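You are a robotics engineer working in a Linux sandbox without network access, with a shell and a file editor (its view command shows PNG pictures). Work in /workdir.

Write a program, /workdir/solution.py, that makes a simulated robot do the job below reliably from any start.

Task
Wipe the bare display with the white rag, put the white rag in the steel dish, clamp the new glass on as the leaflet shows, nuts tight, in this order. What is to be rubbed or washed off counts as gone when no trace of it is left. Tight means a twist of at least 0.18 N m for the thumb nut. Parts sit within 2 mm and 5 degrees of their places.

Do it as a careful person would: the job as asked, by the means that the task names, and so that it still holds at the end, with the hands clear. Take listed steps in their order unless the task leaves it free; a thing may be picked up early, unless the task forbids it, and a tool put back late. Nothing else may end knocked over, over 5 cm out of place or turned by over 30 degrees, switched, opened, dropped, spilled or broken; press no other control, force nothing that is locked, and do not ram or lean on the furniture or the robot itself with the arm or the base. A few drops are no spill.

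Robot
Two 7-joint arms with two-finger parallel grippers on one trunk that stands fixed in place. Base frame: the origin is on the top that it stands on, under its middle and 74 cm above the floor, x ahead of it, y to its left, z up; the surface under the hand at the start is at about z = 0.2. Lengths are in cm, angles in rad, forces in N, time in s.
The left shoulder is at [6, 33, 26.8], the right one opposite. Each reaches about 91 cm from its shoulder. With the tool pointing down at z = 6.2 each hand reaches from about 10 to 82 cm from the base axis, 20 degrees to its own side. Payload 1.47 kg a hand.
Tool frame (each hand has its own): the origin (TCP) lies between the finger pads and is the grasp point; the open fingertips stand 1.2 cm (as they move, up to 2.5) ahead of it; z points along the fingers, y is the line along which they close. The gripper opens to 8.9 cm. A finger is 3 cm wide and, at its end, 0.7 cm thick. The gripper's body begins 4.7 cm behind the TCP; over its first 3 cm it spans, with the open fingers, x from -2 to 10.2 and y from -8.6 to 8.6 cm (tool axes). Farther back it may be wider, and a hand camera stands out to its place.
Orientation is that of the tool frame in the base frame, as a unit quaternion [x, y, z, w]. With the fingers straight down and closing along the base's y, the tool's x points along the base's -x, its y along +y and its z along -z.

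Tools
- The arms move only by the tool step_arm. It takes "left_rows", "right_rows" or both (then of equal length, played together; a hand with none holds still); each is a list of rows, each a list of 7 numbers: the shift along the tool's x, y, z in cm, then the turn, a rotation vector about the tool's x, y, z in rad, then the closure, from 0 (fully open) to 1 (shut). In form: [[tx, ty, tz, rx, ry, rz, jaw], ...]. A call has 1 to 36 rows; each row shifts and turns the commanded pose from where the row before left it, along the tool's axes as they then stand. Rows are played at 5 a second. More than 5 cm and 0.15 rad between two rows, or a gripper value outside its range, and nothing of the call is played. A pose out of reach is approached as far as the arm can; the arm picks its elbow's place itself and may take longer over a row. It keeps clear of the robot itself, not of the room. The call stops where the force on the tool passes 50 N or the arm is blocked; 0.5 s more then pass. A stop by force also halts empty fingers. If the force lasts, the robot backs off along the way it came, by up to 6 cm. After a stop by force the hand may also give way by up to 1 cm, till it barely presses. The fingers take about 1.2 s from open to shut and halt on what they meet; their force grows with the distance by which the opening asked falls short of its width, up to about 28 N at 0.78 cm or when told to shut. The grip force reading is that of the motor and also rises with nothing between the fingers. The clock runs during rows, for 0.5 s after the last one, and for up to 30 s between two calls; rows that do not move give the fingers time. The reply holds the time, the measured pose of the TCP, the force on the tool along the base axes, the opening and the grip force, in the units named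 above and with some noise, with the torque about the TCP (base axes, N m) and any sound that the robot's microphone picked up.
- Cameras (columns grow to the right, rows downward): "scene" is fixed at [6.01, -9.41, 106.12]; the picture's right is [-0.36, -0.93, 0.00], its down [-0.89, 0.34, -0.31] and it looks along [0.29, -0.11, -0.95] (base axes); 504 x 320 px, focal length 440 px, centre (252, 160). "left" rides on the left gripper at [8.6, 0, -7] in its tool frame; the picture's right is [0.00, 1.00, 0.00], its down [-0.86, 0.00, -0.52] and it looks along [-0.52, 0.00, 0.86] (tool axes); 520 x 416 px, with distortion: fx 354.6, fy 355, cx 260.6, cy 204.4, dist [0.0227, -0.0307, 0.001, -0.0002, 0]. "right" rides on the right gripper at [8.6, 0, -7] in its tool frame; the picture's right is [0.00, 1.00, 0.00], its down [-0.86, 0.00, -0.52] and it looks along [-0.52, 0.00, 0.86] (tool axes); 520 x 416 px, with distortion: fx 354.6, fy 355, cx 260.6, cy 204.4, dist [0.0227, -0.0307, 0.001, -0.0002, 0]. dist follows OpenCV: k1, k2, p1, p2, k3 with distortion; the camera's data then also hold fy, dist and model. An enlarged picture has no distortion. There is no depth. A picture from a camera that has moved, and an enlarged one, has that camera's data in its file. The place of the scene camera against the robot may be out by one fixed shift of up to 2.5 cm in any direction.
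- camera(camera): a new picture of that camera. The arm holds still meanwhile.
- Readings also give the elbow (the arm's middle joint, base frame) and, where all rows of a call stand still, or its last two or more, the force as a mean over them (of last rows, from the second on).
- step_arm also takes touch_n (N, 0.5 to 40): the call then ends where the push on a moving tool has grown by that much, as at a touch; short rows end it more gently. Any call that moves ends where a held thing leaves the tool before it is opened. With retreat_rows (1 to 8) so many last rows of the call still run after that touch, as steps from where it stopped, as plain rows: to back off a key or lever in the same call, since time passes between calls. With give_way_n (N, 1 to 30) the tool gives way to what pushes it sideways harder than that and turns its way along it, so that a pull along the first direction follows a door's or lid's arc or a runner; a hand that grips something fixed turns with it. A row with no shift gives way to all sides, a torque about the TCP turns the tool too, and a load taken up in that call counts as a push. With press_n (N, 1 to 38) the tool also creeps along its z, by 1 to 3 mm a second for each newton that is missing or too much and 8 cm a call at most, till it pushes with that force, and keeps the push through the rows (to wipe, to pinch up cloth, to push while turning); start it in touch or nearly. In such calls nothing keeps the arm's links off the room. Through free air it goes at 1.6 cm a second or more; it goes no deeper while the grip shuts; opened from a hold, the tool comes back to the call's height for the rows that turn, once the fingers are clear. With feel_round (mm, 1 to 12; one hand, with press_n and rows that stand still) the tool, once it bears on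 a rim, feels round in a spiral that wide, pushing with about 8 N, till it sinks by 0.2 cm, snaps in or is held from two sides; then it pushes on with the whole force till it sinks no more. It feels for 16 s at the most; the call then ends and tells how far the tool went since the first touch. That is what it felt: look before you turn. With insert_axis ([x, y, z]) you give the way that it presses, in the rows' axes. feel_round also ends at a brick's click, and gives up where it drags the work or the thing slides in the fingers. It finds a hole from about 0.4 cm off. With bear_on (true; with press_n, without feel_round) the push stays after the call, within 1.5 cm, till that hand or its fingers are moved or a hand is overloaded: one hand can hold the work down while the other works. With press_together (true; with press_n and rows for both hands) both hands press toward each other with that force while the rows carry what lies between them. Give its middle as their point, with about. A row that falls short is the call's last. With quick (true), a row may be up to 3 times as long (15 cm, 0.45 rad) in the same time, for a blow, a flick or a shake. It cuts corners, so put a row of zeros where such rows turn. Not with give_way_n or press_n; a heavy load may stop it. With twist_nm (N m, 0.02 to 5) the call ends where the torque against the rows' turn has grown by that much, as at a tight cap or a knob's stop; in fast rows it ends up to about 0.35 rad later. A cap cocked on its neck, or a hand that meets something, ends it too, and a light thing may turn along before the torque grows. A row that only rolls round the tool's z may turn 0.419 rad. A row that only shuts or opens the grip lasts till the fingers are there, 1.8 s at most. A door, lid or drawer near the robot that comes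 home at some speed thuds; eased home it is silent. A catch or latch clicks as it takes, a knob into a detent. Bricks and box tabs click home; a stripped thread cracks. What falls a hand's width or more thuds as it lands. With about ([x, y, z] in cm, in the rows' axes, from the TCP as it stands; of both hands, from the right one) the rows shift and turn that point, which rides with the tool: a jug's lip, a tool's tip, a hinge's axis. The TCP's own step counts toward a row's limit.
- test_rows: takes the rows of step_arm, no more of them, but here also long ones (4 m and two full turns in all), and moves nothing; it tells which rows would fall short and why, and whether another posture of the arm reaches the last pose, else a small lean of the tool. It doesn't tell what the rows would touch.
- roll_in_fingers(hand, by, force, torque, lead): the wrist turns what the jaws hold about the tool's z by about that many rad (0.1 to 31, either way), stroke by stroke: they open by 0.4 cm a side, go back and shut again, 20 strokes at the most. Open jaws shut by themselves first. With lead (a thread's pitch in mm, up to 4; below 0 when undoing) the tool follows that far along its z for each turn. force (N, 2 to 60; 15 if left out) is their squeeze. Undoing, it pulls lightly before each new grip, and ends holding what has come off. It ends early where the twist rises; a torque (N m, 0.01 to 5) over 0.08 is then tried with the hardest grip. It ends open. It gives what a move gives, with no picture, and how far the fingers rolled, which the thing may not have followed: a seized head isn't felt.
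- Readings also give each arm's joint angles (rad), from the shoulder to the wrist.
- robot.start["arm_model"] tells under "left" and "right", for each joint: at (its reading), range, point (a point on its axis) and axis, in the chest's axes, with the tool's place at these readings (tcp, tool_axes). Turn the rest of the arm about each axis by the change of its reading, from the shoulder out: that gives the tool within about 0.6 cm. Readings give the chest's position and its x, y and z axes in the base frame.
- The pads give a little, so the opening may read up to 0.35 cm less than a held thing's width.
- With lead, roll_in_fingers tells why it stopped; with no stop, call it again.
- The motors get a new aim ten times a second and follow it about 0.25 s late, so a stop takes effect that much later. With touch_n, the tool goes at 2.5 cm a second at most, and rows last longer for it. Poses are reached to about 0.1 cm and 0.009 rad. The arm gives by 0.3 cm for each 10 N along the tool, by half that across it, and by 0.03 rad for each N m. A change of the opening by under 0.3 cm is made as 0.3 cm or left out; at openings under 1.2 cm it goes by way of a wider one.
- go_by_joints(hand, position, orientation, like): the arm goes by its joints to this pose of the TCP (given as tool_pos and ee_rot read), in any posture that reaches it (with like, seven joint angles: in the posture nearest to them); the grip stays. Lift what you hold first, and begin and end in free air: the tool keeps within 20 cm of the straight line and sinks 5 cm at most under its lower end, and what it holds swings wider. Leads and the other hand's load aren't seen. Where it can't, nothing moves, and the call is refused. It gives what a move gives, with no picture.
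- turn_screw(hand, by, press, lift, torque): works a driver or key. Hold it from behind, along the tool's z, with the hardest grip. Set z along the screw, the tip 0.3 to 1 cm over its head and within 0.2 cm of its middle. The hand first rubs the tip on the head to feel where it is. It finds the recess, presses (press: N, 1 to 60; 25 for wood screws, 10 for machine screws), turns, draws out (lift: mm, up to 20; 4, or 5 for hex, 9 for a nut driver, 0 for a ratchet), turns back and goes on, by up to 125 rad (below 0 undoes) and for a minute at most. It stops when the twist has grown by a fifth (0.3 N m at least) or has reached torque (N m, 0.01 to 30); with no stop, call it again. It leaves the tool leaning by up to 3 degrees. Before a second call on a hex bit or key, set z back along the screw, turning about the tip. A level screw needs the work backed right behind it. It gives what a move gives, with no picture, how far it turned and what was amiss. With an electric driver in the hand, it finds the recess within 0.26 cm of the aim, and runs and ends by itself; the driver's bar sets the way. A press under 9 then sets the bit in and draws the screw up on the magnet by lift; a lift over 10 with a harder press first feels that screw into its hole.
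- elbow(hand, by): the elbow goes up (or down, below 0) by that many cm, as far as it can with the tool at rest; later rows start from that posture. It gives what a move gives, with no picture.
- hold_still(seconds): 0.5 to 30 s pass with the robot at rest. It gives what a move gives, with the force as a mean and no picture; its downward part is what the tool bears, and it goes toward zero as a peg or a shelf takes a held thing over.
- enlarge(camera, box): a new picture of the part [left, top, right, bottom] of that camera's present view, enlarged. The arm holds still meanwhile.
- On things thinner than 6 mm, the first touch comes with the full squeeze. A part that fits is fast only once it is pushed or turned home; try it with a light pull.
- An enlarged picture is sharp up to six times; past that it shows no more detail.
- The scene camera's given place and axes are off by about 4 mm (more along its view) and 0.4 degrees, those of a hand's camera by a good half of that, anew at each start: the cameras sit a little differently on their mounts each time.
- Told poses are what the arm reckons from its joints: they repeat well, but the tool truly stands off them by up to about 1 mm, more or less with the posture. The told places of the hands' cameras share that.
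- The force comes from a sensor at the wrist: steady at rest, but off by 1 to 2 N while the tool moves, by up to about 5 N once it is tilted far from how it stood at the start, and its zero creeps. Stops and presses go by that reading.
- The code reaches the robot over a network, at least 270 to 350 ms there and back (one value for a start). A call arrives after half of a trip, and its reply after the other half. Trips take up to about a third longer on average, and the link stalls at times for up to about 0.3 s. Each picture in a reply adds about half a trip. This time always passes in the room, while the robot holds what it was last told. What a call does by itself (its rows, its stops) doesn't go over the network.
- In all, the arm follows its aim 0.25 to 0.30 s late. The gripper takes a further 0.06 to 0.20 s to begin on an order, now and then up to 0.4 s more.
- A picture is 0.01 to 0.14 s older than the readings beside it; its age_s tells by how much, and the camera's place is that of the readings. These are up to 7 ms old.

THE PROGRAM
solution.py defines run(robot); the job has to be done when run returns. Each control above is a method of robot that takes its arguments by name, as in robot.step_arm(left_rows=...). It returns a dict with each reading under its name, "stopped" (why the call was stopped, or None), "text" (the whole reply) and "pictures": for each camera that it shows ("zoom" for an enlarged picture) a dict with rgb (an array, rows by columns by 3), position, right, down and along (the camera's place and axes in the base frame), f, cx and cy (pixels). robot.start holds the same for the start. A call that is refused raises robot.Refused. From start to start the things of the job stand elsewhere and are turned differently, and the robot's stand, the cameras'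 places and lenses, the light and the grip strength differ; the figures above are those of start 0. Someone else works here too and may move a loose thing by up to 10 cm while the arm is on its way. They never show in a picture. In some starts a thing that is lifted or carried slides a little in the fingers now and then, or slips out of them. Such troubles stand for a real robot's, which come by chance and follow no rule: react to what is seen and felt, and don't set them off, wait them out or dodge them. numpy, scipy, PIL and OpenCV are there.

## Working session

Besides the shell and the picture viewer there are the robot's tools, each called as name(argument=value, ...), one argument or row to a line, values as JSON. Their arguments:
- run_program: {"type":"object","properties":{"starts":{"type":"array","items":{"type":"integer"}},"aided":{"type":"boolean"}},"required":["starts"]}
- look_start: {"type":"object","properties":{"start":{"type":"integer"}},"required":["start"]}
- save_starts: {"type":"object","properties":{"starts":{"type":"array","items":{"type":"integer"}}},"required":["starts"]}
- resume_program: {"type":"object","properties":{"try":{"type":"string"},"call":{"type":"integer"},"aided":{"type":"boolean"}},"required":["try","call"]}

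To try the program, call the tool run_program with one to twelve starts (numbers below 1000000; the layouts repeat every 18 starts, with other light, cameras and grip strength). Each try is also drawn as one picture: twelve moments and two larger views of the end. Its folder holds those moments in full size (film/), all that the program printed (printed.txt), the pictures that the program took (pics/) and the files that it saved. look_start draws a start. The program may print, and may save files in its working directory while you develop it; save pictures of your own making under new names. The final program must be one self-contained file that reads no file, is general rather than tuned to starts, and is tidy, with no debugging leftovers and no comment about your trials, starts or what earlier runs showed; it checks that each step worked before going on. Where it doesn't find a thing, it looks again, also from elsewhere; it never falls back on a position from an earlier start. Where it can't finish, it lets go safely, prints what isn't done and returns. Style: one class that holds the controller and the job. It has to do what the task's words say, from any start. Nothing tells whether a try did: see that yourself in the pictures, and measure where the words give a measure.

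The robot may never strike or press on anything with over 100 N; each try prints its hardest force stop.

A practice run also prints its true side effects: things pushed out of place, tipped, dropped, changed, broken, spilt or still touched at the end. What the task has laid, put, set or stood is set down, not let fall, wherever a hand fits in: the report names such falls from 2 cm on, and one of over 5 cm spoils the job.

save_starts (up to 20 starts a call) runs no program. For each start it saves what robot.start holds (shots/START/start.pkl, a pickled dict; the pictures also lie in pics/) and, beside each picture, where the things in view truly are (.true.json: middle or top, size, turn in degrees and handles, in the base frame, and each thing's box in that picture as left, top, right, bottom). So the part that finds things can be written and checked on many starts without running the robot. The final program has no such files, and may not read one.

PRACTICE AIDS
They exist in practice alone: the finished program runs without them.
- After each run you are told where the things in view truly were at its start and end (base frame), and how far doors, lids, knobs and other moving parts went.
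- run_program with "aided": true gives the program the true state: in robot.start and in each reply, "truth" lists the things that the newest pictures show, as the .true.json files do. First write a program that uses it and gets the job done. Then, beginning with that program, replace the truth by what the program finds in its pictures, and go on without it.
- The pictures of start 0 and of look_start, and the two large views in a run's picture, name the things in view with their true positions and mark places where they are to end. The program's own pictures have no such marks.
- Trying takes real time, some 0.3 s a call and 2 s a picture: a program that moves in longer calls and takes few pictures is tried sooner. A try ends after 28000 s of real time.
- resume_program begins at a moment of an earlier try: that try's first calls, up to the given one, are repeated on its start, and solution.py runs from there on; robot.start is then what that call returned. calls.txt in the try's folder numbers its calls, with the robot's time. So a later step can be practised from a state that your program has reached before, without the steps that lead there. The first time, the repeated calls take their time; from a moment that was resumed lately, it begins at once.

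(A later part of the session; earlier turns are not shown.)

```bash
cd /workdir && cat src/c_motion.py src/d_vision.py
```

```text
class Job:
    """The controller of both arms and the job that it carries out."""

    def __init__(self, robot):
        self.robot = robot
        self.state = dict(robot.start)
        self.chest = np.eye(4)
        self.chest[:3, :3] = np.transpose(self.state["chest axes"])
        self.chest[:3, 3] = self.state["chest position"]
        self.links = {hand: self.read_links(self.state["arm_model"][hand]) for hand in HANDS}
        self.postures = {}
        self.aim = {hand: self.tool(hand) for hand in HANDS}
        self.opening = dict.fromkeys(HANDS, FULL_OPENING)
        self.load = dict.fromkeys(HANDS)
        self.mount = {hand: np.eye(4) for hand in HANDS}
        self.cast = {hand: np.zeros(2) for hand in HANDS}
        self.jig = {}
        self.leaflet = self.mat = self.rest = self.smear = None
        self.overview, self.things = [], []

    # ------------------------------------------------------------------ readings

    def call(self, control, **arguments):
        """Use a control, keep its readings and raise the alarm if a hand has lost its load."""
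        reply = getattr(self.robot, control)(**arguments)
        self.state.update(reply)
        left_tool = "left the tool" in (reply["stopped"] or "")
        for hand, thing in self.load.items():
            if thing is not None and (left_tool or self.width(hand) < self.opening[hand] + 0.2):
                thing.pose, thing.upset = at_height(flat(self.tool(hand) @ thing.in_hand), MAT), True
                self.load[hand], self.aim[hand] = None, self.tool(hand)
                raise RuntimeError(f"the {thing.kind.name} slipped out of the fingers")
        return reply

    def tool(self, hand):
        turn = Rotation.from_quat(self.state[hand + "_ee_rot"]).as_rotvec()
        return frame(self.state[hand + "_tool_pos"], turn)

    def joints(self, hand):
        return np.array(self.state[hand + "_joint angles"], float)

    def width(self, hand):
        return self.state[hand + "_width"]

    def style(self, hand):
        return "folded" if abs(self.joints(hand)[4]) > np.pi / 2 else "upright"

    # ------------------------------------------------------------------ kinematics

    def read_links(self, model):
        axes = np.array(model["axis"]) @ self.chest[:3, :3].T
        home = frame(model["tcp"], Rotation.from_matrix(np.transpose(model["tool_axes"])).as_rotvec())
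        return Record(zero=np.array(model["at"]), limits=np.array(model["range"]), home=self.chest @ home,
                      points=apply(self.chest, model["point"]),
                      axes=axes / np.linalg.norm(axes, axis=1, keepdims=True))

    def chain(self, hand, joints):
        """The tool's pose at these joint angles, and a point on and the direction of each axis."""
        links = self.links[hand]
        turn, shift, points, axes = np.eye(3), np.zeros(3), [], []
        for point, axis, angle in zip(links.points, links.axes, joints - links.zero):
            points.append(turn @ point + shift)
            axes.append(turn @ axis)
            turn = turn @ cv2.Rodrigues(axis * angle)[0]
            shift = points[-1] - turn @ point
        moved = np.eye(4)
        moved[:3, :3], moved[:3, 3] = turn, shift
        return moved @ links.home, np.array(points), np.array(axes)

    def polar(self, hand, pose):
        """Distance and bearing of a pose from the arm's column."""
        x, y = pose[:2, 3] - self.links[hand].points[0, :2]
        return np.hypot(x, y), np.arctan2(y, x)

    def from_polar(self, hand, radius, bearing, z):
        x, y = self.links[hand].points[0, :2] + radius * np.array([np.cos(bearing), np.sin(bearing)])
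        return pointing_down(x, y, z, bearing)

    def solve(self, hand, pose, joints, twist):
        """Joint angles for the pose, from a guess, with the forearm's twist held; None if out of reach."""
        joints = np.array(joints, float)
        for _ in range(25):
            tool, points, axes = self.chain(hand, joints)
            turn = cv2.Rodrigues(pose[:3, :3] @ tool[:3, :3].T)[0].ravel()
            error = np.r_[(pose[:3, 3] - tool[:3, 3]) / 20, turn, twist - joints[4]]
            if np.abs(error).max() < 1e-3:
                return joints
            jacobian = np.r_[np.cross(axes, tool[:3, 3] - points).T / 20, axes.T, np.eye(7)[4:5]]
            step = np.linalg.solve(jacobian.T @ jacobian + 1e-4 * np.eye(7), jacobian.T @ error)
            joints += step * min(1.0, 0.5 / np.abs(step).max())
        return None

    def posture(self, hand, style, pose):
        """The joint angles with which the arm takes a pose in that style; None if it cannot."""
        key = (hand, style, *np.round(pose[:3, 3] * 2), *np.round(pose[:3, 2], 2))
        if key not in self.postures:
            self.postures[key] = self.arm_posture(hand, style, pose)
        if self.postures[key] is None:
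            return None
        joints = self.postures[key].copy()
        roll = self.chain(hand, joints)[0][:3, :3].T @ pose[:3, 0]
        axis = self.links[hand].axes[6] @ self.links[hand].home[:3, 2]
        joints[6] = wrap(joints[6] + np.sign(axis) * np.arctan2(roll[1], roll[0]))
        return joints if abs(joints[6]) < self.links[hand].limits[6, 1] - 0.15 else None

    def arm_posture(self, hand, style, pose):
        radius, bearing = self.polar(hand, pose)
        swing = bearing * np.sign(self.links[hand].axes[0, 2])
        if style == "folded":
            seed, twists = [swing + 0.7, 0.6, -1.0, 1.9, -2.5, -0.95, 0.0], (-2.5, -2.25, -2.75)
        else:
            seed, twists = [swing, 0.0, 0.0, 2.2, 0.0, 0.9, 0.0], (np.interp(radius, (24, 34), (-0.6, 0)),)
        low, high = self.links[hand].limits[:6].T
        for twist in twists:
            joints = seed
            for share in (0.0, 0.5):
                on_the_way = self.from_polar(hand, 40 + share * (radius - 40), bearing, pose[2, 3])
                joints = None if joints is None else self.solve(hand, on_the_way, joints, twist)
            if joints is not None:
                roll = self.chain(hand, joints)[0][:3, :3].T @ pose[:3, 0]
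                unrolled = pose @ frame(turn=(0, 0, -np.arctan2(roll[1], roll[0])))
                joints = self.solve(hand, unrolled, joints, twist)
            if joints is not None and np.all((joints[:6] > low + 0.05) & (joints[:6] < high - 0.05)):
                if joints[3] > 0.62:
                    return joints
        return None

    def clearance(self, hand, joints, opening, load=None):
        """The least distance of arm, hand and load from columns, mast, wall and leaflet."""
        tool, points, _ = self.chain(hand, joints)
        side = opening / 2
        balls = [(0, 0, -9, 4.5), (9.5, 0, -8.5, 3.5), (4.5, 0, -11, 3.0)]
        for sign in (-1, 1):
            balls += [(0, sign * (side + 2.2), -5, 2.0), (0, sign * (side + 0.6), fingertip(opening) - 1, 1.2)]
        if load is not None:
            half = load.kind.size[0] / 2
            reach = np.arange(0, half, 3.0)
            balls += [(*apply(load.in_hand, (x, 0, 0)), 2.0) for x in np.r_[reach - half + 1, half - 1 - reach]]
        balls = np.array(balls, float)
        centres, radii = apply(tool, balls[:, :3]), balls[:, 3]
        column = COLUMN_RADIUS + np.interp(tool[2, 3], (2.0, 5.4), (1.9, 0.0))
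        gaps = [np.hypot(*(centres[:, :2] - self.links[other].points[0, :2]).T) - radii - column for other in HANDS]
        centres = np.r_[centres, points[[3, 5, 6]], [(points[3] + points[5]) / 2]]
        radii = np.r_[radii, 7.0, 5.5, 4.5, 6.0]
        x, y, z = centres.T
        gaps.append(np.hypot(x + 2, y) - radii - 4)
        gaps.append(np.maximum(np.hypot(np.maximum(x - 7, 0), y) - 3, z - 9) - radii)
        wall = self.jig["right"][1, 3] - WALL_FROM_JIG if self.jig else -76.0
        gaps.append(y - wall - radii)
        if self.leaflet is not None:
            along, deep, high = apply(inverse(self.leaflet), centres).T
            outside = np.array([np.abs(along) - LEAFLET.width / 2, high - LEAFLET.height,
                                high * np.cos(LEAFLET.slope) - deep * np.sin(LEAFLET.slope)])
            gaps.append(np.hypot(np.maximum(outside[0], 0), np.maximum(outside[1:].max(0), 0))
                        + np.minimum(outside.max(0), 0) - radii - 0.7)
        return float(np.concatenate(gaps).min())

    def room_at(self, arm, pose, opening, load=None):
        """The clearance with which the arm takes a pose and the hovering pose above it."""
        room = np.inf
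        for z in {pose[2, 3], max(pose[2, 3], HOVER)}:
            joints = self.posture(*arm, at_height(pose, z))
            if joints is None:
                return -np.inf
            room = min(room, self.clearance(arm[0], joints, opening, load))
        return room

    # ------------------------------------------------------------------ moving

    def path_is_clear(self, hand, start, end):
        """Whether the straight way in joint space stays clear and does not sag."""
        opening, load = self.width(hand), self.load[hand]
        floor = min(HOVER, *(self.chain(hand, joints)[0][2, 3] for joints in (start, end))) - 0.6
        needed = min(0.5, *(self.clearance(hand, joints, opening, load) for joints in (start, end))) - 0.3
        for share in np.linspace(0, 1, 4 + int(np.abs(end - start).max() / 0.12))[1:-1]:
            joints = start + share * (end - start)
            tool = self.chain(hand, joints)[0]
            dip = 0 if load is None else abs(tool[2, 0]) * load.kind.size[0] / 2
            if tool[2, 3] - dip < floor or self.clearance(hand, joints, opening, load) < needed:
                return False
        return True

    def route(self, hand, style, start, end):
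        """Postures that lead from start to end: straight, or by way of a roomier place."""
        if self.path_is_clear(hand, start, end):
            return [end]
        first, last = (self.chain(hand, joints)[0] for joints in (start, end))
        (r0, b0), (r1, b1) = self.polar(hand, first), self.polar(hand, last)
        top = max(first[2, 3], last[2, 3])
        for rise in (1.5, 5.0, 10.0):
            for radius in ((r0 + r1) / 2, 32.0, 26.0, 38.0):
                for stops in ([((b0 + b1) / 2, 0.5)], [(b0, 0), (b1, 1)], [(b0, 0), (b0, 1), (b1, 1)],
                              [(b0, 0), (b1, 0), (b1, 1)]):
                    way = [self.posture(hand, style, self.from_polar(hand, radius, bearing, top + rise))
                           for bearing, _ in stops]
                    if any(joints is None for joints in way):
                        continue
                    for joints, (_, share) in zip(way, stops):
                        joints[6] = start[6] + share * (end[6] - start[6])
                    way = [start, *way, end]
                    roomy = all(self.clearance(hand, joints, self.width(hand), self.load[hand]) > 0.5
                                for joints in way[1:-1])
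                    if roomy and all(self.path_is_clear(hand, a, b) for a, b in zip(way, way[1:])):
                        return way[1:]
        return None

    def hop(self, hand, joints, pose=None):
        """Go to a posture by the joints, in pieces if it is far. False if the robot refuses."""
        start = self.joints(hand)
        pieces = int(np.abs(joints - start)[[0, 1, 3, 4, 5]].max() / 1.3) + 1
        for piece in range(1, pieces + 1):
            like = start + (joints - start) * piece / pieces
            aim = pose if piece == pieces and pose is not None else self.chain(hand, like)[0]
            try:
                reply = self.call("go_by_joints", hand=hand, position=aim[:3, 3].tolist(), like=like.tolist(),
                                  orientation=Rotation.from_matrix(aim[:3, :3]).as_quat().tolist())
            except self.robot.Refused:
                return False
            self.aim[hand] = self.tool(hand) if reply["stopped"] else aim
            if reply["stopped"]:
                return False
        return True

    def change_style(self, hand, style):
        """Fold or unfold the wrist, high up in the open."""
        station = self.from_polar(hand, 32.0, -0.25, 33.0) @ frame(turn=(0, 0, -1.3))
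        if not self.travel((hand, self.style(hand)), station):
            return False
        start, end = self.joints(hand), self.posture(hand, style, station)
        return all(self.hop(hand, start + share * (end - start)) for share in (0.3, 0.7, 1.0))

    def travel(self, arm, pose):
        """Bring the tool to a pose in free air, over the top of everything. False if there is no way."""
        hand, style = arm
        end = self.posture(hand, style, pose)
        if end is None:
            return False
        if style == self.style(hand) and np.allclose(self.aim[hand], pose):
            return True
        self.rise(hand)
        if style != self.style(hand) and not self.change_style(hand, style):
            return False
        way = self.route(hand, style, self.joints(hand), end)
        if way is None:
            return False
        return all(self.hop(hand, joints) for joints in way[:-1]) and self.hop(hand, end, pose)

    def rise(self, hand):
        if self.tool(hand)[2, 3] < HOVER - 0.5:
            self.slide(hand, at_height(self.aim[hand], HOVER))

    def go(self, arm, pose):
        """Send the other arm out of the way and this one to a pose in free air."""
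        self.park("left" if arm[0] == "right" else "right")
        if not self.travel(arm, pose):
            raise RuntimeError(f"the {arm[0]} arm could not get to its place")

    def park(self, hand):
        """Take the arm, and a folded arm's elbow too, out of the other one's way."""
        style = self.style(hand)
        place = pointing_down(*PARKING[hand, style], 0.0)
        if apart(self.tool(hand), place) < 2:
            return
        if not self.travel((hand, style), place):
            self.rise(hand)
        elif style == "folded":
            tucked = self.solve(hand, place, self.joints(hand), -2.85)
            if tucked is not None:
                self.hop(hand, tucked, place)

    def rows(self, hand, start, end, step):
        """Rows for step_arm that lead straight from one pose to another."""
        shift, turn = end[:3, 3] - start[:3, 3], turn_of(inverse(start) @ end)
        count = int(max(1, np.ceil(np.linalg.norm(shift) / step), np.ceil(np.linalg.norm(turn) / 0.12)))
        jaw = float(np.clip(1 - self.opening[hand] / FULL_OPENING, 0, 1))
        axes = [(start @ frame(turn=turn * row / count))[:3, :3] for row in range(count)]
        return [[*map(float, shift @ turned / count), *map(float, turn / count), jaw] for turned in axes]

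    def slide(self, hand, pose, step=2.0, **options):
        """Move the tool straight to a pose; returns why it stopped on the way, if it did.

        The rows start from the commanded pose, which is steadier than the measured one.
        """
        start, stopped = self.aim[hand], None
        rows = self.rows(hand, start, pose, step)
        while rows and not stopped:
            stopped = self.call("step_arm", **{hand + "_rows": rows[:36]}, **options)["stopped"]
            rows = rows[36:]
        way, got = pose[:3, 3] - start[:3, 3], self.tool(hand)[:3, 3]
        if stopped:
            pose = frame(way * (way @ (got - pose[:3, 3])) / max(way @ way, 1e-9)) @ pose
        self.aim[hand] = pose if np.linalg.norm(got - pose[:3, 3]) < 0.4 else self.tool(hand)
        return stopped

    def lower(self, hand, z, step=0.2, force=4.0):
        """Sink to a height, or till the tool touches something; returns whether it did."""
        return bool(self.slide(hand, at_height(self.aim[hand], z), step, touch_n=force))

    def grip(self, hand, opening):
        """Move the fingers and return the opening at which they end."""
        self.opening[hand] = opening
        self.slide(hand, self.aim[hand])
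        return self.width(hand)

    # ------------------------------------------------------------------ looking

    def look(self, hand):
        """A picture from the hand's camera."""
        view = Record(hand=hand, tool=self.tool(hand), opening=self.width(hand))
        picture = self.robot.camera(camera=hand)["pictures"][hand]
        axes = np.transpose([picture["right"], picture["down"], picture["along"]])
        view.told = frame(picture["position"], Rotation.from_matrix(axes).as_rotvec())
        view.focal = np.array([picture["f"], picture.get("fy", picture["f"])])
        view.centre = np.array([picture["cx"], picture["cy"]]) - 0.5
        view.lens = np.array(picture.get("dist", np.zeros(5)), float)
        view.rgb = np.asarray(picture["rgb"], np.float32)
        view.arms = {side: self.chain(side, self.joints(side))[:2] for side in HANDS}
        return self.develop(view)

    def develop(self, view):
        """Work out what a view needs before things are looked for in it."""
        view.camera = mounted(view, self.mount[view.hand])
        view.smooth = cv2.GaussianBlur(view.rgb, (0, 0), 0.7)
        view.free = np.ones(view.rgb.shape[:2], np.float32)
        load = self.load[view.hand]
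        if load is None or load.kind.soft:
            self.hide_robot(view)
        if load is not None and load.kind.soft:
            hide(view, apply(view.tool, [(x, y, z) for x in (-3, 4) for y in (-1.6, 1.6) for z in (-3, 3.6)]))
        if self.leaflet is not None:
            hide(view, apply(self.leaflet, [(x * LEAFLET.width / 2, z / np.tan(LEAFLET.slope) + y, z)
                                            for x in np.linspace(-1.03, 1.03, 9) for y in (0, 6)
                                            for z in np.linspace(0, LEAFLET.height, 6)]))
        cast = colour_cast(view.rgb)
        view.cast = self.cast[view.hand] = self.cast[view.hand] if cast is None else cast
        view.colours = colour_maps(view)
        return view

    @staticmethod
    def hide_robot(view):
        """Take the hand's own fingers, the columns and the other arm out of a view."""
        side, tip = view.opening / 2 - 0.25, fingertip(view.opening) + 0.25
        for sign in (-1, 1):
            hide(view, apply(view.tool, [(x, sign * (side + y), z) for x in (-1.8, 1.8) for y, z in
                                         ((0, tip), (1.3, tip), (0, -5), (5, -5), (2.6, tip - 4))]))
        cube = np.array(np.meshgrid(*[(-1, 1)] * 3)).reshape(3, -1).T
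        for hand, (tool, points) in view.arms.items():
            hide(view, [(*(points[0, :2] + corner), z) for corner in disc(2 * COLUMN_RADIUS - 1, sides=12)
                        for z in (0, 2)])
            if hand != view.hand:
                hide(view, apply(tool, cube * (7, 9, 9) + (4, 0, -6)))
                for a, b in ((3, 5), (5, 6)):
                    hide(view, np.r_[points[a] + 5 * cube, points[b] + 5 * cube])

    def look_from(self, x, y, z, heading, centred=False):
        """A picture from above a place, with whichever arm gets there; None if none does.

        The camera is on the side of heading, or nearly. If centred, the place is in the picture's middle.
        """
        for turn in (0.0, 0.8, -0.8, 1.6, -1.6):
            pose = pointing_down(x, y, z, heading + turn) @ frame((centred * (z / 2 - 5.1), 0, 0))
            for arm in sorted(ARMS, key=lambda arm: (arm[0] == "left") != (y > -10)):
                load = self.load[arm[0]]
                if load is not None and arm[1] != self.style(arm[0]):
                    continue
                if self.room_at(arm, pose, self.width(arm[0]), load) > 0.5:
                    self.park("left" if arm[0] == "right" else "right")
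                    if self.travel(arm, pose):
                        if load is None and self.width(arm[0]) < 6:
                            self.grip(arm[0], FULL_OPENING)
                        return self.look(arm[0])
        return None

    # ------------------------------------------------------------------ finding things

    def survey(self):
        """Look over the bench and note where the leaflet, the mat and the things of the job are."""
        views = [view for view in (self.look_from(*place, np.pi / 2) for place in LOOKOUTS) if view]
        if not views:
            raise RuntimeError("the bench could not be looked over")
        foot = [("grey", [slab(LEAFLET.width, 2.0) + (0, 1)])]
        score, pose = matches(views, foot, MAT, np.radians(np.arange(-125, -54, 2.0)), (36, -70, 66, 20), 0.25, 1)[0]
        self.leaflet = at_height(pose, 0.0) if score > 0.3 else None
        self.overview = [self.develop(view) for view in views]
        kinds = (BED, DISH, RAG, DISPLAY, GLASS, GUIDE, PAD, PLATE, WASHER, WASHER, NUT, NUT)
        self.things = [Record(number=number, kind=kind, pose=None, origin=None, upset=False, examined=False,
                              searches=0, failed=[], misses=0) for number, kind in enumerate(kinds)]
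        for thing in self.things:
            self.note(thing, sightings(self.overview, thing.kind, most=1 + len(self.taken_places(thing))))
        for thing in self.things:
            if thing.pose is None:
                self.search(thing)
        display, glass = (self.all_of(kind)[0].pose for kind in (DISPLAY, GLASS))
        self.rest = level(*(display[:3, 3] + glass[:3, 3]) / 2, heading_of(display) + np.pi / 2)

    def all_of(self, kind):
        return [thing for thing in self.things if thing.kind.name == kind.name]

    def taken_places(self, thing):
        """The poses of the things that it could be taken for: its twin, and in the open all of its colour."""
        return [other.pose for other in self.things if other is not thing and other.pose is not None
                and other.kind.patches[0][0] == thing.kind.patches[0][0]
                and (other.kind.name == thing.kind.name or not thing.upset)]

    def note(self, thing, found):
        """Take the best of these sightings as a thing's place, if it is good enough; returns whether it is."""
        found = [seen for seen in found if seen.seen > 0.4 and seen.score + seen.support > seen.kind.sure
                 and all(apart(seen.pose, pose) > 1.5 for pose in self.taken_places(thing))]
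        if found:
            best = max(found, key=lambda seen: seen.score + seen.support)
            turn = 0.0 if thing.pose is None else wrap(heading_of(thing.pose) - heading_of(best.pose))
            period = best.kind.period
            thing.pose = best.pose @ level(0, 0, 0, round(turn / period) * period if period else turn)
            thing.kind, thing.upset = best.kind, False
        return bool(found)

    def search(self, thing):
        """Look for a thing about its last place, then all over the bench, the nearer parts first."""
        places, tried = list(LOOKOUTS + MORE_LOOKOUTS), self.taken_places(thing)
        thing.searches += 1
        if thing.pose is not None:
            if self.examine(thing, thing.pose):
                return
            x, y = thing.pose[:2, 3]
            places = [(x, y, 24.0)] + sorted(places, key=lambda place: np.hypot(place[0] - x, place[1] - y))
        views = (self.look_from(*place, heading) for place in places for heading in (np.pi / 2, -np.pi / 2))
        for view in filter(None, views):
            for seen in sightings([view], thing.kind, most=3):
                if seen.score > 0.45 and seen.seen > 0.3 and all(apart(seen.pose, pose) > 4 for pose in tried):
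                    tried.append(seen.pose)
                    if len(tried) < 12 and self.examine(thing, seen.pose):
                        return
        raise RuntimeError(f"the {thing.kind.name} was not found")

    def examine(self, thing, place, again=True):
        """Look at a place from two sides; if the thing is about, note how it lies. Returns whether it is."""
        kind, views = thing.kind, []
        heading = heading_of(place) + 0.8 * (thing.searches - 1)
        for _ in range(2):
            view = self.look_from(*place[:2, 3], 11.0 + 0.45 * kind.size[0], heading, centred=True)
            if view is not None:
                views.append(view)
                heading = heading_of(view.tool) + np.pi
        if not views:
            return False
        if kind.soft or not thing.upset:
            return self.note(thing, sightings(views, kind, place, 11.0, 1 + len(self.taken_places(thing))))
        guesses = rough_poses(views, kind, place, self.taken_places(thing))
        if again and guesses and apart(guesses[0], place) > 3.5:
            return self.examine(thing, guesses[0], again=False)
        found = [seen for pose in guesses for seen in tumbled(views, kind, pose) if seen.support > kind.borne]
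        thing.examined = self.note(thing, found)
        return thing.examined

    def confirm(self, thing, view):
        """Whether a view shows a thing close to its last place, which is then noted afresh."""
        kind = thing.kind
        if kind.soft:
            return self.note(thing, sightings([view], kind, thing.pose, 1.0))
        again = refound(view, kind, thing.pose)
        if thing.examined:
            return again.support > kind.borne and apart(again.pose, thing.pose) < 0.4
        seen = sightings([view], kind, thing.pose, 1.0, any_turn=False)[0]
        sure = seen.score + seen.support > kind.sure
        if again.support > max(0.8, seen.support + 0.05 if sure else 0):
            seen, again.score = again, 1.0
        return self.note(thing, [seen])

    def still_there(self, thing, view):
        """Whether a thing lies as it last did. If the view doesn't show it there, it is sought."""
        kind, before = thing.kind, self.lying(thing)
        if not self.confirm(thing, view):
            thing.upset = True
            self.search(thing)
        change = inverse(before) @ self.lying(thing)
        return (thing.kind is kind and np.hypot(*change[:2, 3]) < (0.5 if thing.examined else 1.0)
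                and abs(change[2, 3]) < 0.3 and np.linalg.norm(turn_of(change)) < 0.2)

    def measure_jig(self, arm):
        """Look at the jig's bed from both ends: this gives its place and how the camera sits on the hand."""
        hand, bed = arm[0], self.all_of(BED)[0]
        views = []
        for turn in (0.0, np.pi):
            for back, z in ((0.0, HOVER), (9.0, 17.0)):
                pose = at_height(flat(bed.pose), z) @ pointing_down(0, 0, 0, turn) @ frame((back, 0, 0))
                if self.room_at(arm, pose, self.width(hand)) > 0:
                    self.go(arm, pose)
                    views.append(self.look(hand))
        if len(views) < 3:
            raise RuntimeError(f"the {hand} arm cannot look at the jig")
        pose, mount, agreement = calibrate(views, at_height(flat(bed.pose), BED.rests))
        if agreement < 0.6:
            self.search(bed)
            raise RuntimeError("the jig could not be measured")
        mark = [sum(sample(view.colours["orange"], project(view, apply(pose, side * JIG_MARK))).sum()
                    for view in views) for side in (1, -1)]
        bed.pose = pose @ level(0, 0, 0, 0.0 if mark[0] > mark[1] else np.pi)
        self.jig[hand], self.mount[hand] = at_height(bed.pose, 0.0), mount
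        for view in self.overview:
            view.camera = mounted(view, self.mount[view.hand])
        self.mat = mat_in(self.overview)
```

```bash
cd /workdir && cat src/e_plan.py src/f_handle.py
```

```text
    # ------------------------------------------------------------------ planning grasps

    def obstacles(self, but):
        """Outline and top of everything that is known to lie on the bench, except one thing."""
        jig = self.jig["right"]
        solids = [(jig, slab(23.0, 11.0), JIG_TOP), (jig @ level(GUIDE_ALONG, 0, 0, np.pi), FORK, GUIDE.entry),
                  (self.rest, slab(21.0, 7.8), 0.6)]
        solids += [(jig, disc(0.8, x, sides=8), STUD.tip) for x in (-STUD.along, STUD.along)]
        solids += [(self.rest @ level(0, y, 0), slab(21.0, 0.8), DISPLAY.rests) for y in (-3.5, 3.5)]
        for thing in self.things:
            if thing.number != but.number:
                base = self.lying(thing)
                solids += [(base, outline, base[2, 3] + top) for outline, top in thing.kind.solids]
        return [(apply(flat(pose), np.c_[outline, np.zeros(len(outline))])[:, :2], top)
                for pose, outline, top in solids]

    def lying(self, thing):
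        """A thing's pose as far as the hand can follow it, rid of small errors in height and tilt."""
        pose, kind, slack = thing.pose, thing.kind, 0.2 if thing.examined else 0.45
        if np.abs(pose[2, :2]) @ kind.size[:2] > max(1.5 * slack, 0.5 * (not kind.period)):
            lean = turn_of(inverse(flat(pose)) @ pose)
            return flat(pose) @ frame(turn=lean * min(1.0, 0.5 / np.linalg.norm(lean)))
        ground = MAT * (distance_to(self.mat, pose[:2, 3]) < 0)
        usual = kind.rests if MAT < kind.rests < pose[2, 3] + slack else ground
        return at_height(flat(pose), usual if abs(pose[2, 3] - usual) < slack else max(pose[2, 3], ground))

    @staticmethod
    def finger_room(obstacles, pose, opening, held, spare):
        """For fingers that close at this pose: how much higher they have to stay for what lies under their tips,
        up to spare, and the least gap between them or the hand and what is higher than that."""
        inner, outer, tip = max(held / 2, opening / 2 - 0.7) + 0.2, opening / 2 + 0.7, fingertip(held)
        profile = [(inner, 0), ((inner + outer) / 2, 0)] + [(outer + y, up) for y, up in FINGER_BACK]
        hand = [(x, side * y, tip - up) for x in np.linspace(-1.5, 1.5, 5) for y, up in profile for side in (-1, 1)]
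        points = apply(pose, hand + [(x, y, -4.7) for x in (4, 6, 8, 10.2) for y in (-2, 0, 2)])
        rise, room = 0.0, 2.0
        for outline, top in obstacles:
            gaps, over = distance_to(outline, points[:, :2]), top + 0.03 - points[:, 2]
            low = over < spare + 0.1
            rise, room = over[low & (gaps < 0.2)].max(initial=rise), gaps[~low].min(initial=room)
        return min(rise, spare), room

    def best_goal(self, arm, load, goals):
        """Of the goals, the one at which the arm has the most room with its load, and that room."""
        rooms = [min(self.room_at(arm, goal @ inverse(load.in_hand), load.kind.held + 1.0, load), 4.0)
                 for goal in goals]
        best = int(np.argmax([room - 0.3 * (rank // 2) for rank, room in enumerate(rooms)]))
        return best, rooms[best]

    def grasps(self, thing, offsets):
        """The ways in which fingers can close on a thing as it lies, the best first."""
        kind, base = thing.kind, self.lying(thing)
        obstacles = [(outline, top) for outline, top in self.obstacles(thing) + [(self.mat, MAT), (slab(400, 400), 0)]
                     if distance_to(outline, base[:2, 3]) < kind.size[0] / 2 + 11]
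        bite = kind.bite - 0.12 * min(thing.misses, 2)
        spare = kind.size[2] / 2 - bite
        turns = (0.0, np.pi) if kind.period else np.arange(24) * np.pi / 12
        found = []
        for offset, turn, play in itertools.product(offsets, turns, (1.4, 0.7)):
            grasp = level(0, 0, 0, turn) @ pointing_down(offset, 0, bite + fingertip(kind.held), 0.0)
            opening = min(kind.size[1] + play, FULL_OPENING)
            rise, gap = self.finger_room(obstacles, base @ grasp, opening, kind.held, spare)
            failed = sum(apart(grasp, other) < 0.5 and abs(np.sin(turn - heading_of(other))) < 0.4
                         for other in thing.failed)
            merit = (4 * min(gap, 0.8) - 3 * rise / spare - 0.8 * (offset != kind.offsets[0]) - 0.5 * abs(offset)
                     - 1.0 * (play < 1) - 4.0 * failed)
            grasp = lifted(grasp, rise)
            found.append(Record(grasp=grasp, pose=base @ grasp, opening=opening, feel=rise > 0, spare=spare - rise,
                                in_hand=inverse(grasp) @ level(0, 0, 0, 0 if kind.period else turn), merit=merit))
        return sorted(found, key=lambda grasp: -grasp.merit)

    def plan(self, thing, goals, relay=False):
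        """The best way to take a thing up so that it can be put at one of the goals; None if there is none.

        For a relay, which ends in the open, the thing may be taken anywhere along its length.
        """
        kind, best, at_goal = thing.kind, None, {}
        offsets = np.linspace(-1, 1, 11) * (kind.size[0] / 2 - 0.4) if relay and kind.period else kind.offsets
        for grasp in self.grasps(thing, offsets):
            for arm in ARMS:
                hand, style = arm
                effort = 0.3 * (apart(self.tool(hand), level(*PARKING[hand, self.style(hand)])) < 2)
                merit = grasp.merit - effort - 1.0 * (style != self.style(hand)) - 1.0 * relay
                if best is not None and merit + 1 < best.merit:
                    continue
                key = (arm, *np.round(grasp.in_hand[0], 1))
                if key not in at_goal:
                    at_goal[key] = self.best_goal(arm, Record(kind=kind, in_hand=grasp.in_hand), goals)[1]
                room = at_goal[key] if at_goal[key] <= 0 else min(self.room_at(arm, grasp.pose, grasp.opening),
                                                                  at_goal[key], 2.0)
                if room > 0:
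                    merit += room / 2 - 0.1 * abs(self.posture(*arm, grasp.pose)[6] - self.joints(hand)[6])
                    if best is None or merit > best.merit:
                        best = Record(**{**vars(grasp), "arm": arm, "merit": merit, "relay": relay})
        return best

    def free_spots(self, thing, near):
        """Level poses on the bare mat with room for a thing and the fingers, the nearest first."""
        x, y = np.meshgrid(np.arange(BENCH[0], BENCH[2], 2.0), np.arange(BENCH[1], BENCH[3], 2.0))
        places = np.c_[x.ravel(), y.ravel()]
        places = places[np.argsort(np.linalg.norm(places - near[:2, 3], axis=1))]
        length, width = thing.kind.size[:2]
        headings = np.arange(4) * np.pi / 4 if thing.kind.period else np.zeros(1)
        spine = np.linspace(-1, 1, 7)[:, None] * max(length - width, 0) / 2
        ways = np.c_[np.cos(headings), np.sin(headings)]
        points = places[:, None, None] + spine * ways[:, None]
        room = -distance_to(self.mat, points) - 1.0
        for outline, _ in self.obstacles(thing):
            room = np.minimum(room, distance_to(outline, points))
        fits = (room.min(2) > width / 2 + 1.2) & (room[..., 3] > width / 2 + 2.4)
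        return [level(*places[place], MAT, headings[turn]) for place, turn in np.argwhere(fits)]

    # ------------------------------------------------------------------ handling

    def fetch(self, thing, goals):
        """Get a thing into a hand that can take it to one of the goals; returns that arm."""
        for _ in range(8):
            arm = next(((hand, self.style(hand)) for hand in HANDS if self.load[hand] is thing), None)
            if arm is not None:
                if self.best_goal(arm, thing, goals)[1] > 0:
                    return arm
                self.put_aside(arm, goals)
            if thing.upset:
                self.search(thing)
            plan = self.plan(thing, goals)
            if plan is None or plan.merit < 0:
                plans = [plan for plan in (plan, self.plan_relay(thing, goals)) if plan is not None]
                if not plans:
                    raise RuntimeError(f"the {thing.kind.name} is out of reach")
                plan = max(plans, key=lambda plan: plan.merit)
            self.approach(plan)
            if self.still_there(thing, self.look(plan.arm[0])):
                self.approach(plan)
                self.take(thing, plan)
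                if plan.relay:
                    self.put_aside(plan.arm, goals)
            else:
                thing.failed, thing.misses = [], 0
        raise RuntimeError(f"the {thing.kind.name} could not be taken up")

    def approach(self, plan):
        """Hover over a planned grasp with the fingers open for it."""
        hand = plan.arm[0]
        if self.opening[hand] != plan.opening:
            self.rise(hand)
            self.grip(hand, plan.opening)
        self.go(plan.arm, at_height(plan.pose, HOVER))

    def spots_for(self, thing, near, goals=None):
        """Where a thing can be set down: on the rest that it came from, or on a free spot, the nearest first.

        If goals are given, only places from which it can be taken to one of them count.
        """
        spots = [thing.origin] if thing.kind.rests > MAT and thing.origin is not None else []
        for spot in spots + self.free_spots(thing, near)[:100]:
            trial = Record(**{**vars(thing), "pose": spot, "failed": [], "misses": 0})
            onward = None if goals is None else self.plan(trial, goals)
            if goals is None or (onward is not None and onward.merit > 0):
                yield spot

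    def plan_relay(self, thing, goals):
        """A way to take a thing to where another arm, or another grasp, can go on with it; None if there is none."""
        for spot in itertools.islice(self.spots_for(thing, self.jig["right"] @ level(0, -6, 0), goals), 20):
            plan = self.plan(thing, self.turned(thing.kind, spot), relay=True)
            if plan is not None:
                return plan
        return None

    @staticmethod
    def turned(kind, pose):
        """The pose and its turned forms that take the same room."""
        turns = (0, 4) if kind.period else (0, 4, 2, 6, 1, 3, 5, 7)
        return [pose @ level(0, 0, 0, turn * np.pi / 4) for turn in turns]

    def take(self, thing, plan):
        """Grip a thing that lies under the hand and lift it."""
        hand, kind = plan.arm[0], thing.kind
        base = self.lying(thing)
        pose = base @ plan.grasp
        swing = fingertip(kind.held) - fingertip(plan.opening)
        self.slide(hand, at_height(pose, HOVER - 0.5))
        touched = (self.lower(hand, pose[2, 3] + kind.size[2] + 0.8, step=0.5)
                   or self.lower(hand, pose[2, 3] - plan.feel * (swing + 0.5)))
        if touched or self.tool(hand)[2, 3] > pose[2, 3] + 0.3:
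            highest, pose = pose[2, 3] + plan.spare + 0.15, lifted(self.aim[hand], swing - 0.05)
            if pose[2, 3] > highest:
                thing.failed.append(plan.grasp)
                thing.upset = True
                raise RuntimeError(f"the fingers met something at the {kind.name}")
        if touched or plan.feel:
            self.slide(hand, pose)
        width = self.grip(hand, kind.held - kind.squeeze)
        if not -0.4 < width - kind.held < (2.0 if kind.soft else 0.3):
            thing.failed.append(plan.grasp)
            thing.upset, thing.misses = True, thing.misses + (width < kind.held)
            self.grip(hand, plan.opening)
            raise RuntimeError(f"the fingers did not close on the {kind.name}")
        thing.in_hand, thing.examined, self.load[hand] = plan.in_hand, False, thing
        thing.failed, thing.misses = [], 0
        thing.origin = base if thing.origin is None else thing.origin
        self.rise(hand)
        if not kind.soft:
            self.check_hold(hand)

    def check_hold(self, hand):
        """See how the load sits in the fingers; returns its pose. One that hangs askew is a mishap."""
        thing, view = self.load[hand], self.look(hand)
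        seen = held_pose(view, thing.kind.squeezed or thing.kind, view.tool @ thing.in_hand)
        if seen.support < 0.45:
            raise RuntimeError(f"the {thing.kind.name} does not sit well in the fingers")
        upright = view.tool @ inverse(flat(view.tool) @ frame(turn=(np.pi, 0, 0)))
        lean = tilt_of(inverse(view.tool) @ seen.pose)
        if lean < min(0.04, 0.25 / thing.kind.size[0]):
            seen.pose = frame(seen.pose[:3, 3], turn_of(upright @ flat(seen.pose)))
        thing.in_hand = inverse(view.tool) @ seen.pose
        if lean > 0.1:
            raise RuntimeError(f"the {thing.kind.name} hangs askew in the fingers")
        return seen.pose

    def release(self, hand, opening=None):
        """Open the fingers, note where the load stays, and draw the hand up."""
        thing, self.load[hand] = self.load[hand], None
        thing.pose = flat(self.tool(hand) @ thing.in_hand)
        self.grip(hand, min(opening or thing.kind.size[1] + 1.0, FULL_OPENING))
        self.rise(hand)

    def set_down(self, hand):
        """Lower the load till it is borne, and let go."""
        thing = self.load[hand]
        ground = self.aim[hand][2, 3] - (self.aim[hand] @ thing.in_hand)[2, 3]
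        if not self.lower(hand, ground + 3.0, step=0.4):
            self.lower(hand, min(ground, fingertip(self.width(hand))) - 0.4)
        self.release(hand)
        thing.pose = at_height(thing.pose, max(MAT, thing.pose[2, 3] - (0.0 if thing.pose[2, 3] > 1.0 else 1.0)))

    def put_aside(self, arm, goals=None):
        """Set the load down out of the way; if goals are given, where it can be taken to one of them."""
        hand, thing = arm[0], self.load[arm[0]]
        flip = frame(turn=(np.pi, 0, 0))
        upright = Record(kind=thing.kind, in_hand=flip @ flat(flip @ thing.in_hand))
        for spot in self.spots_for(thing, self.jig["right"] @ level(0, -6, 0) if goals else self.tool(hand), goals):
            poses = self.turned(thing.kind, spot)
            best, room = self.best_goal(arm, upright, poses)
            if room > 0.5 and self.travel(arm, at_height(poses[best] @ inverse(upright.in_hand), HOVER)):
                break
        self.set_down(hand)

    def insert(self, arm, goal):
        """Lower the load into its place on the jig, feeling for the way in if it bears on a rim."""
        hand, thing = arm[0], self.load[arm[0]]
        kind = thing.kind

        def seated():
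            return (self.tool(hand) @ thing.in_hand)[2, 3] < kind.home

        self.go(arm, at_height(goal @ inverse(thing.in_hand), HOVER))
        above = at_height(goal, kind.entry + 0.5)
        for _ in range(3):
            self.slide(hand, above @ inverse(thing.in_hand), step=0.5, touch_n=5)
            for _ in range(3):
                pose = self.check_hold(hand)
                self.slide(hand, above @ inverse(pose) @ self.aim[hand], step=0.5, touch_n=5)
                if np.linalg.norm(pose[:3, 3] - above[:3, 3]) < 0.5:
                    break
            self.lower(hand, self.aim[hand][2, 3] - (above[2, 3] - kind.seat) - 0.5)
            if not seated():
                still = self.rows(hand, self.aim[hand], self.aim[hand], 1.0) * 3
                self.call("step_arm", **{hand + "_rows": still}, press_n=8, feel_round=3)
                self.aim[hand] = self.tool(hand)
            if seated():
                return
            self.slide(hand, lifted(self.aim[hand], above[2, 3] - (self.tool(hand) @ thing.in_hand)[2, 3]))
        raise RuntimeError(f"the {kind.name} does not go into its place")

    def sits_at(self, thing, hand, goal):
        """Whether a picture from where the hand is shows the thing in its place."""
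        kind = thing.kind
        seen = fit([self.look(hand)], kind, goal, (0.3, 0.3, 0.2, 0.03, 0.03, 0.03))
        off = inverse(goal) @ seen.pose
        if seen.support < 0.5:
            return False
        thing.pose = seen.pose
        return np.hypot(*off[:2, 3]) < 0.25 and abs(off[2, 3]) < 0.35 and tilt_of(off) * kind.size[0] < 0.45
```

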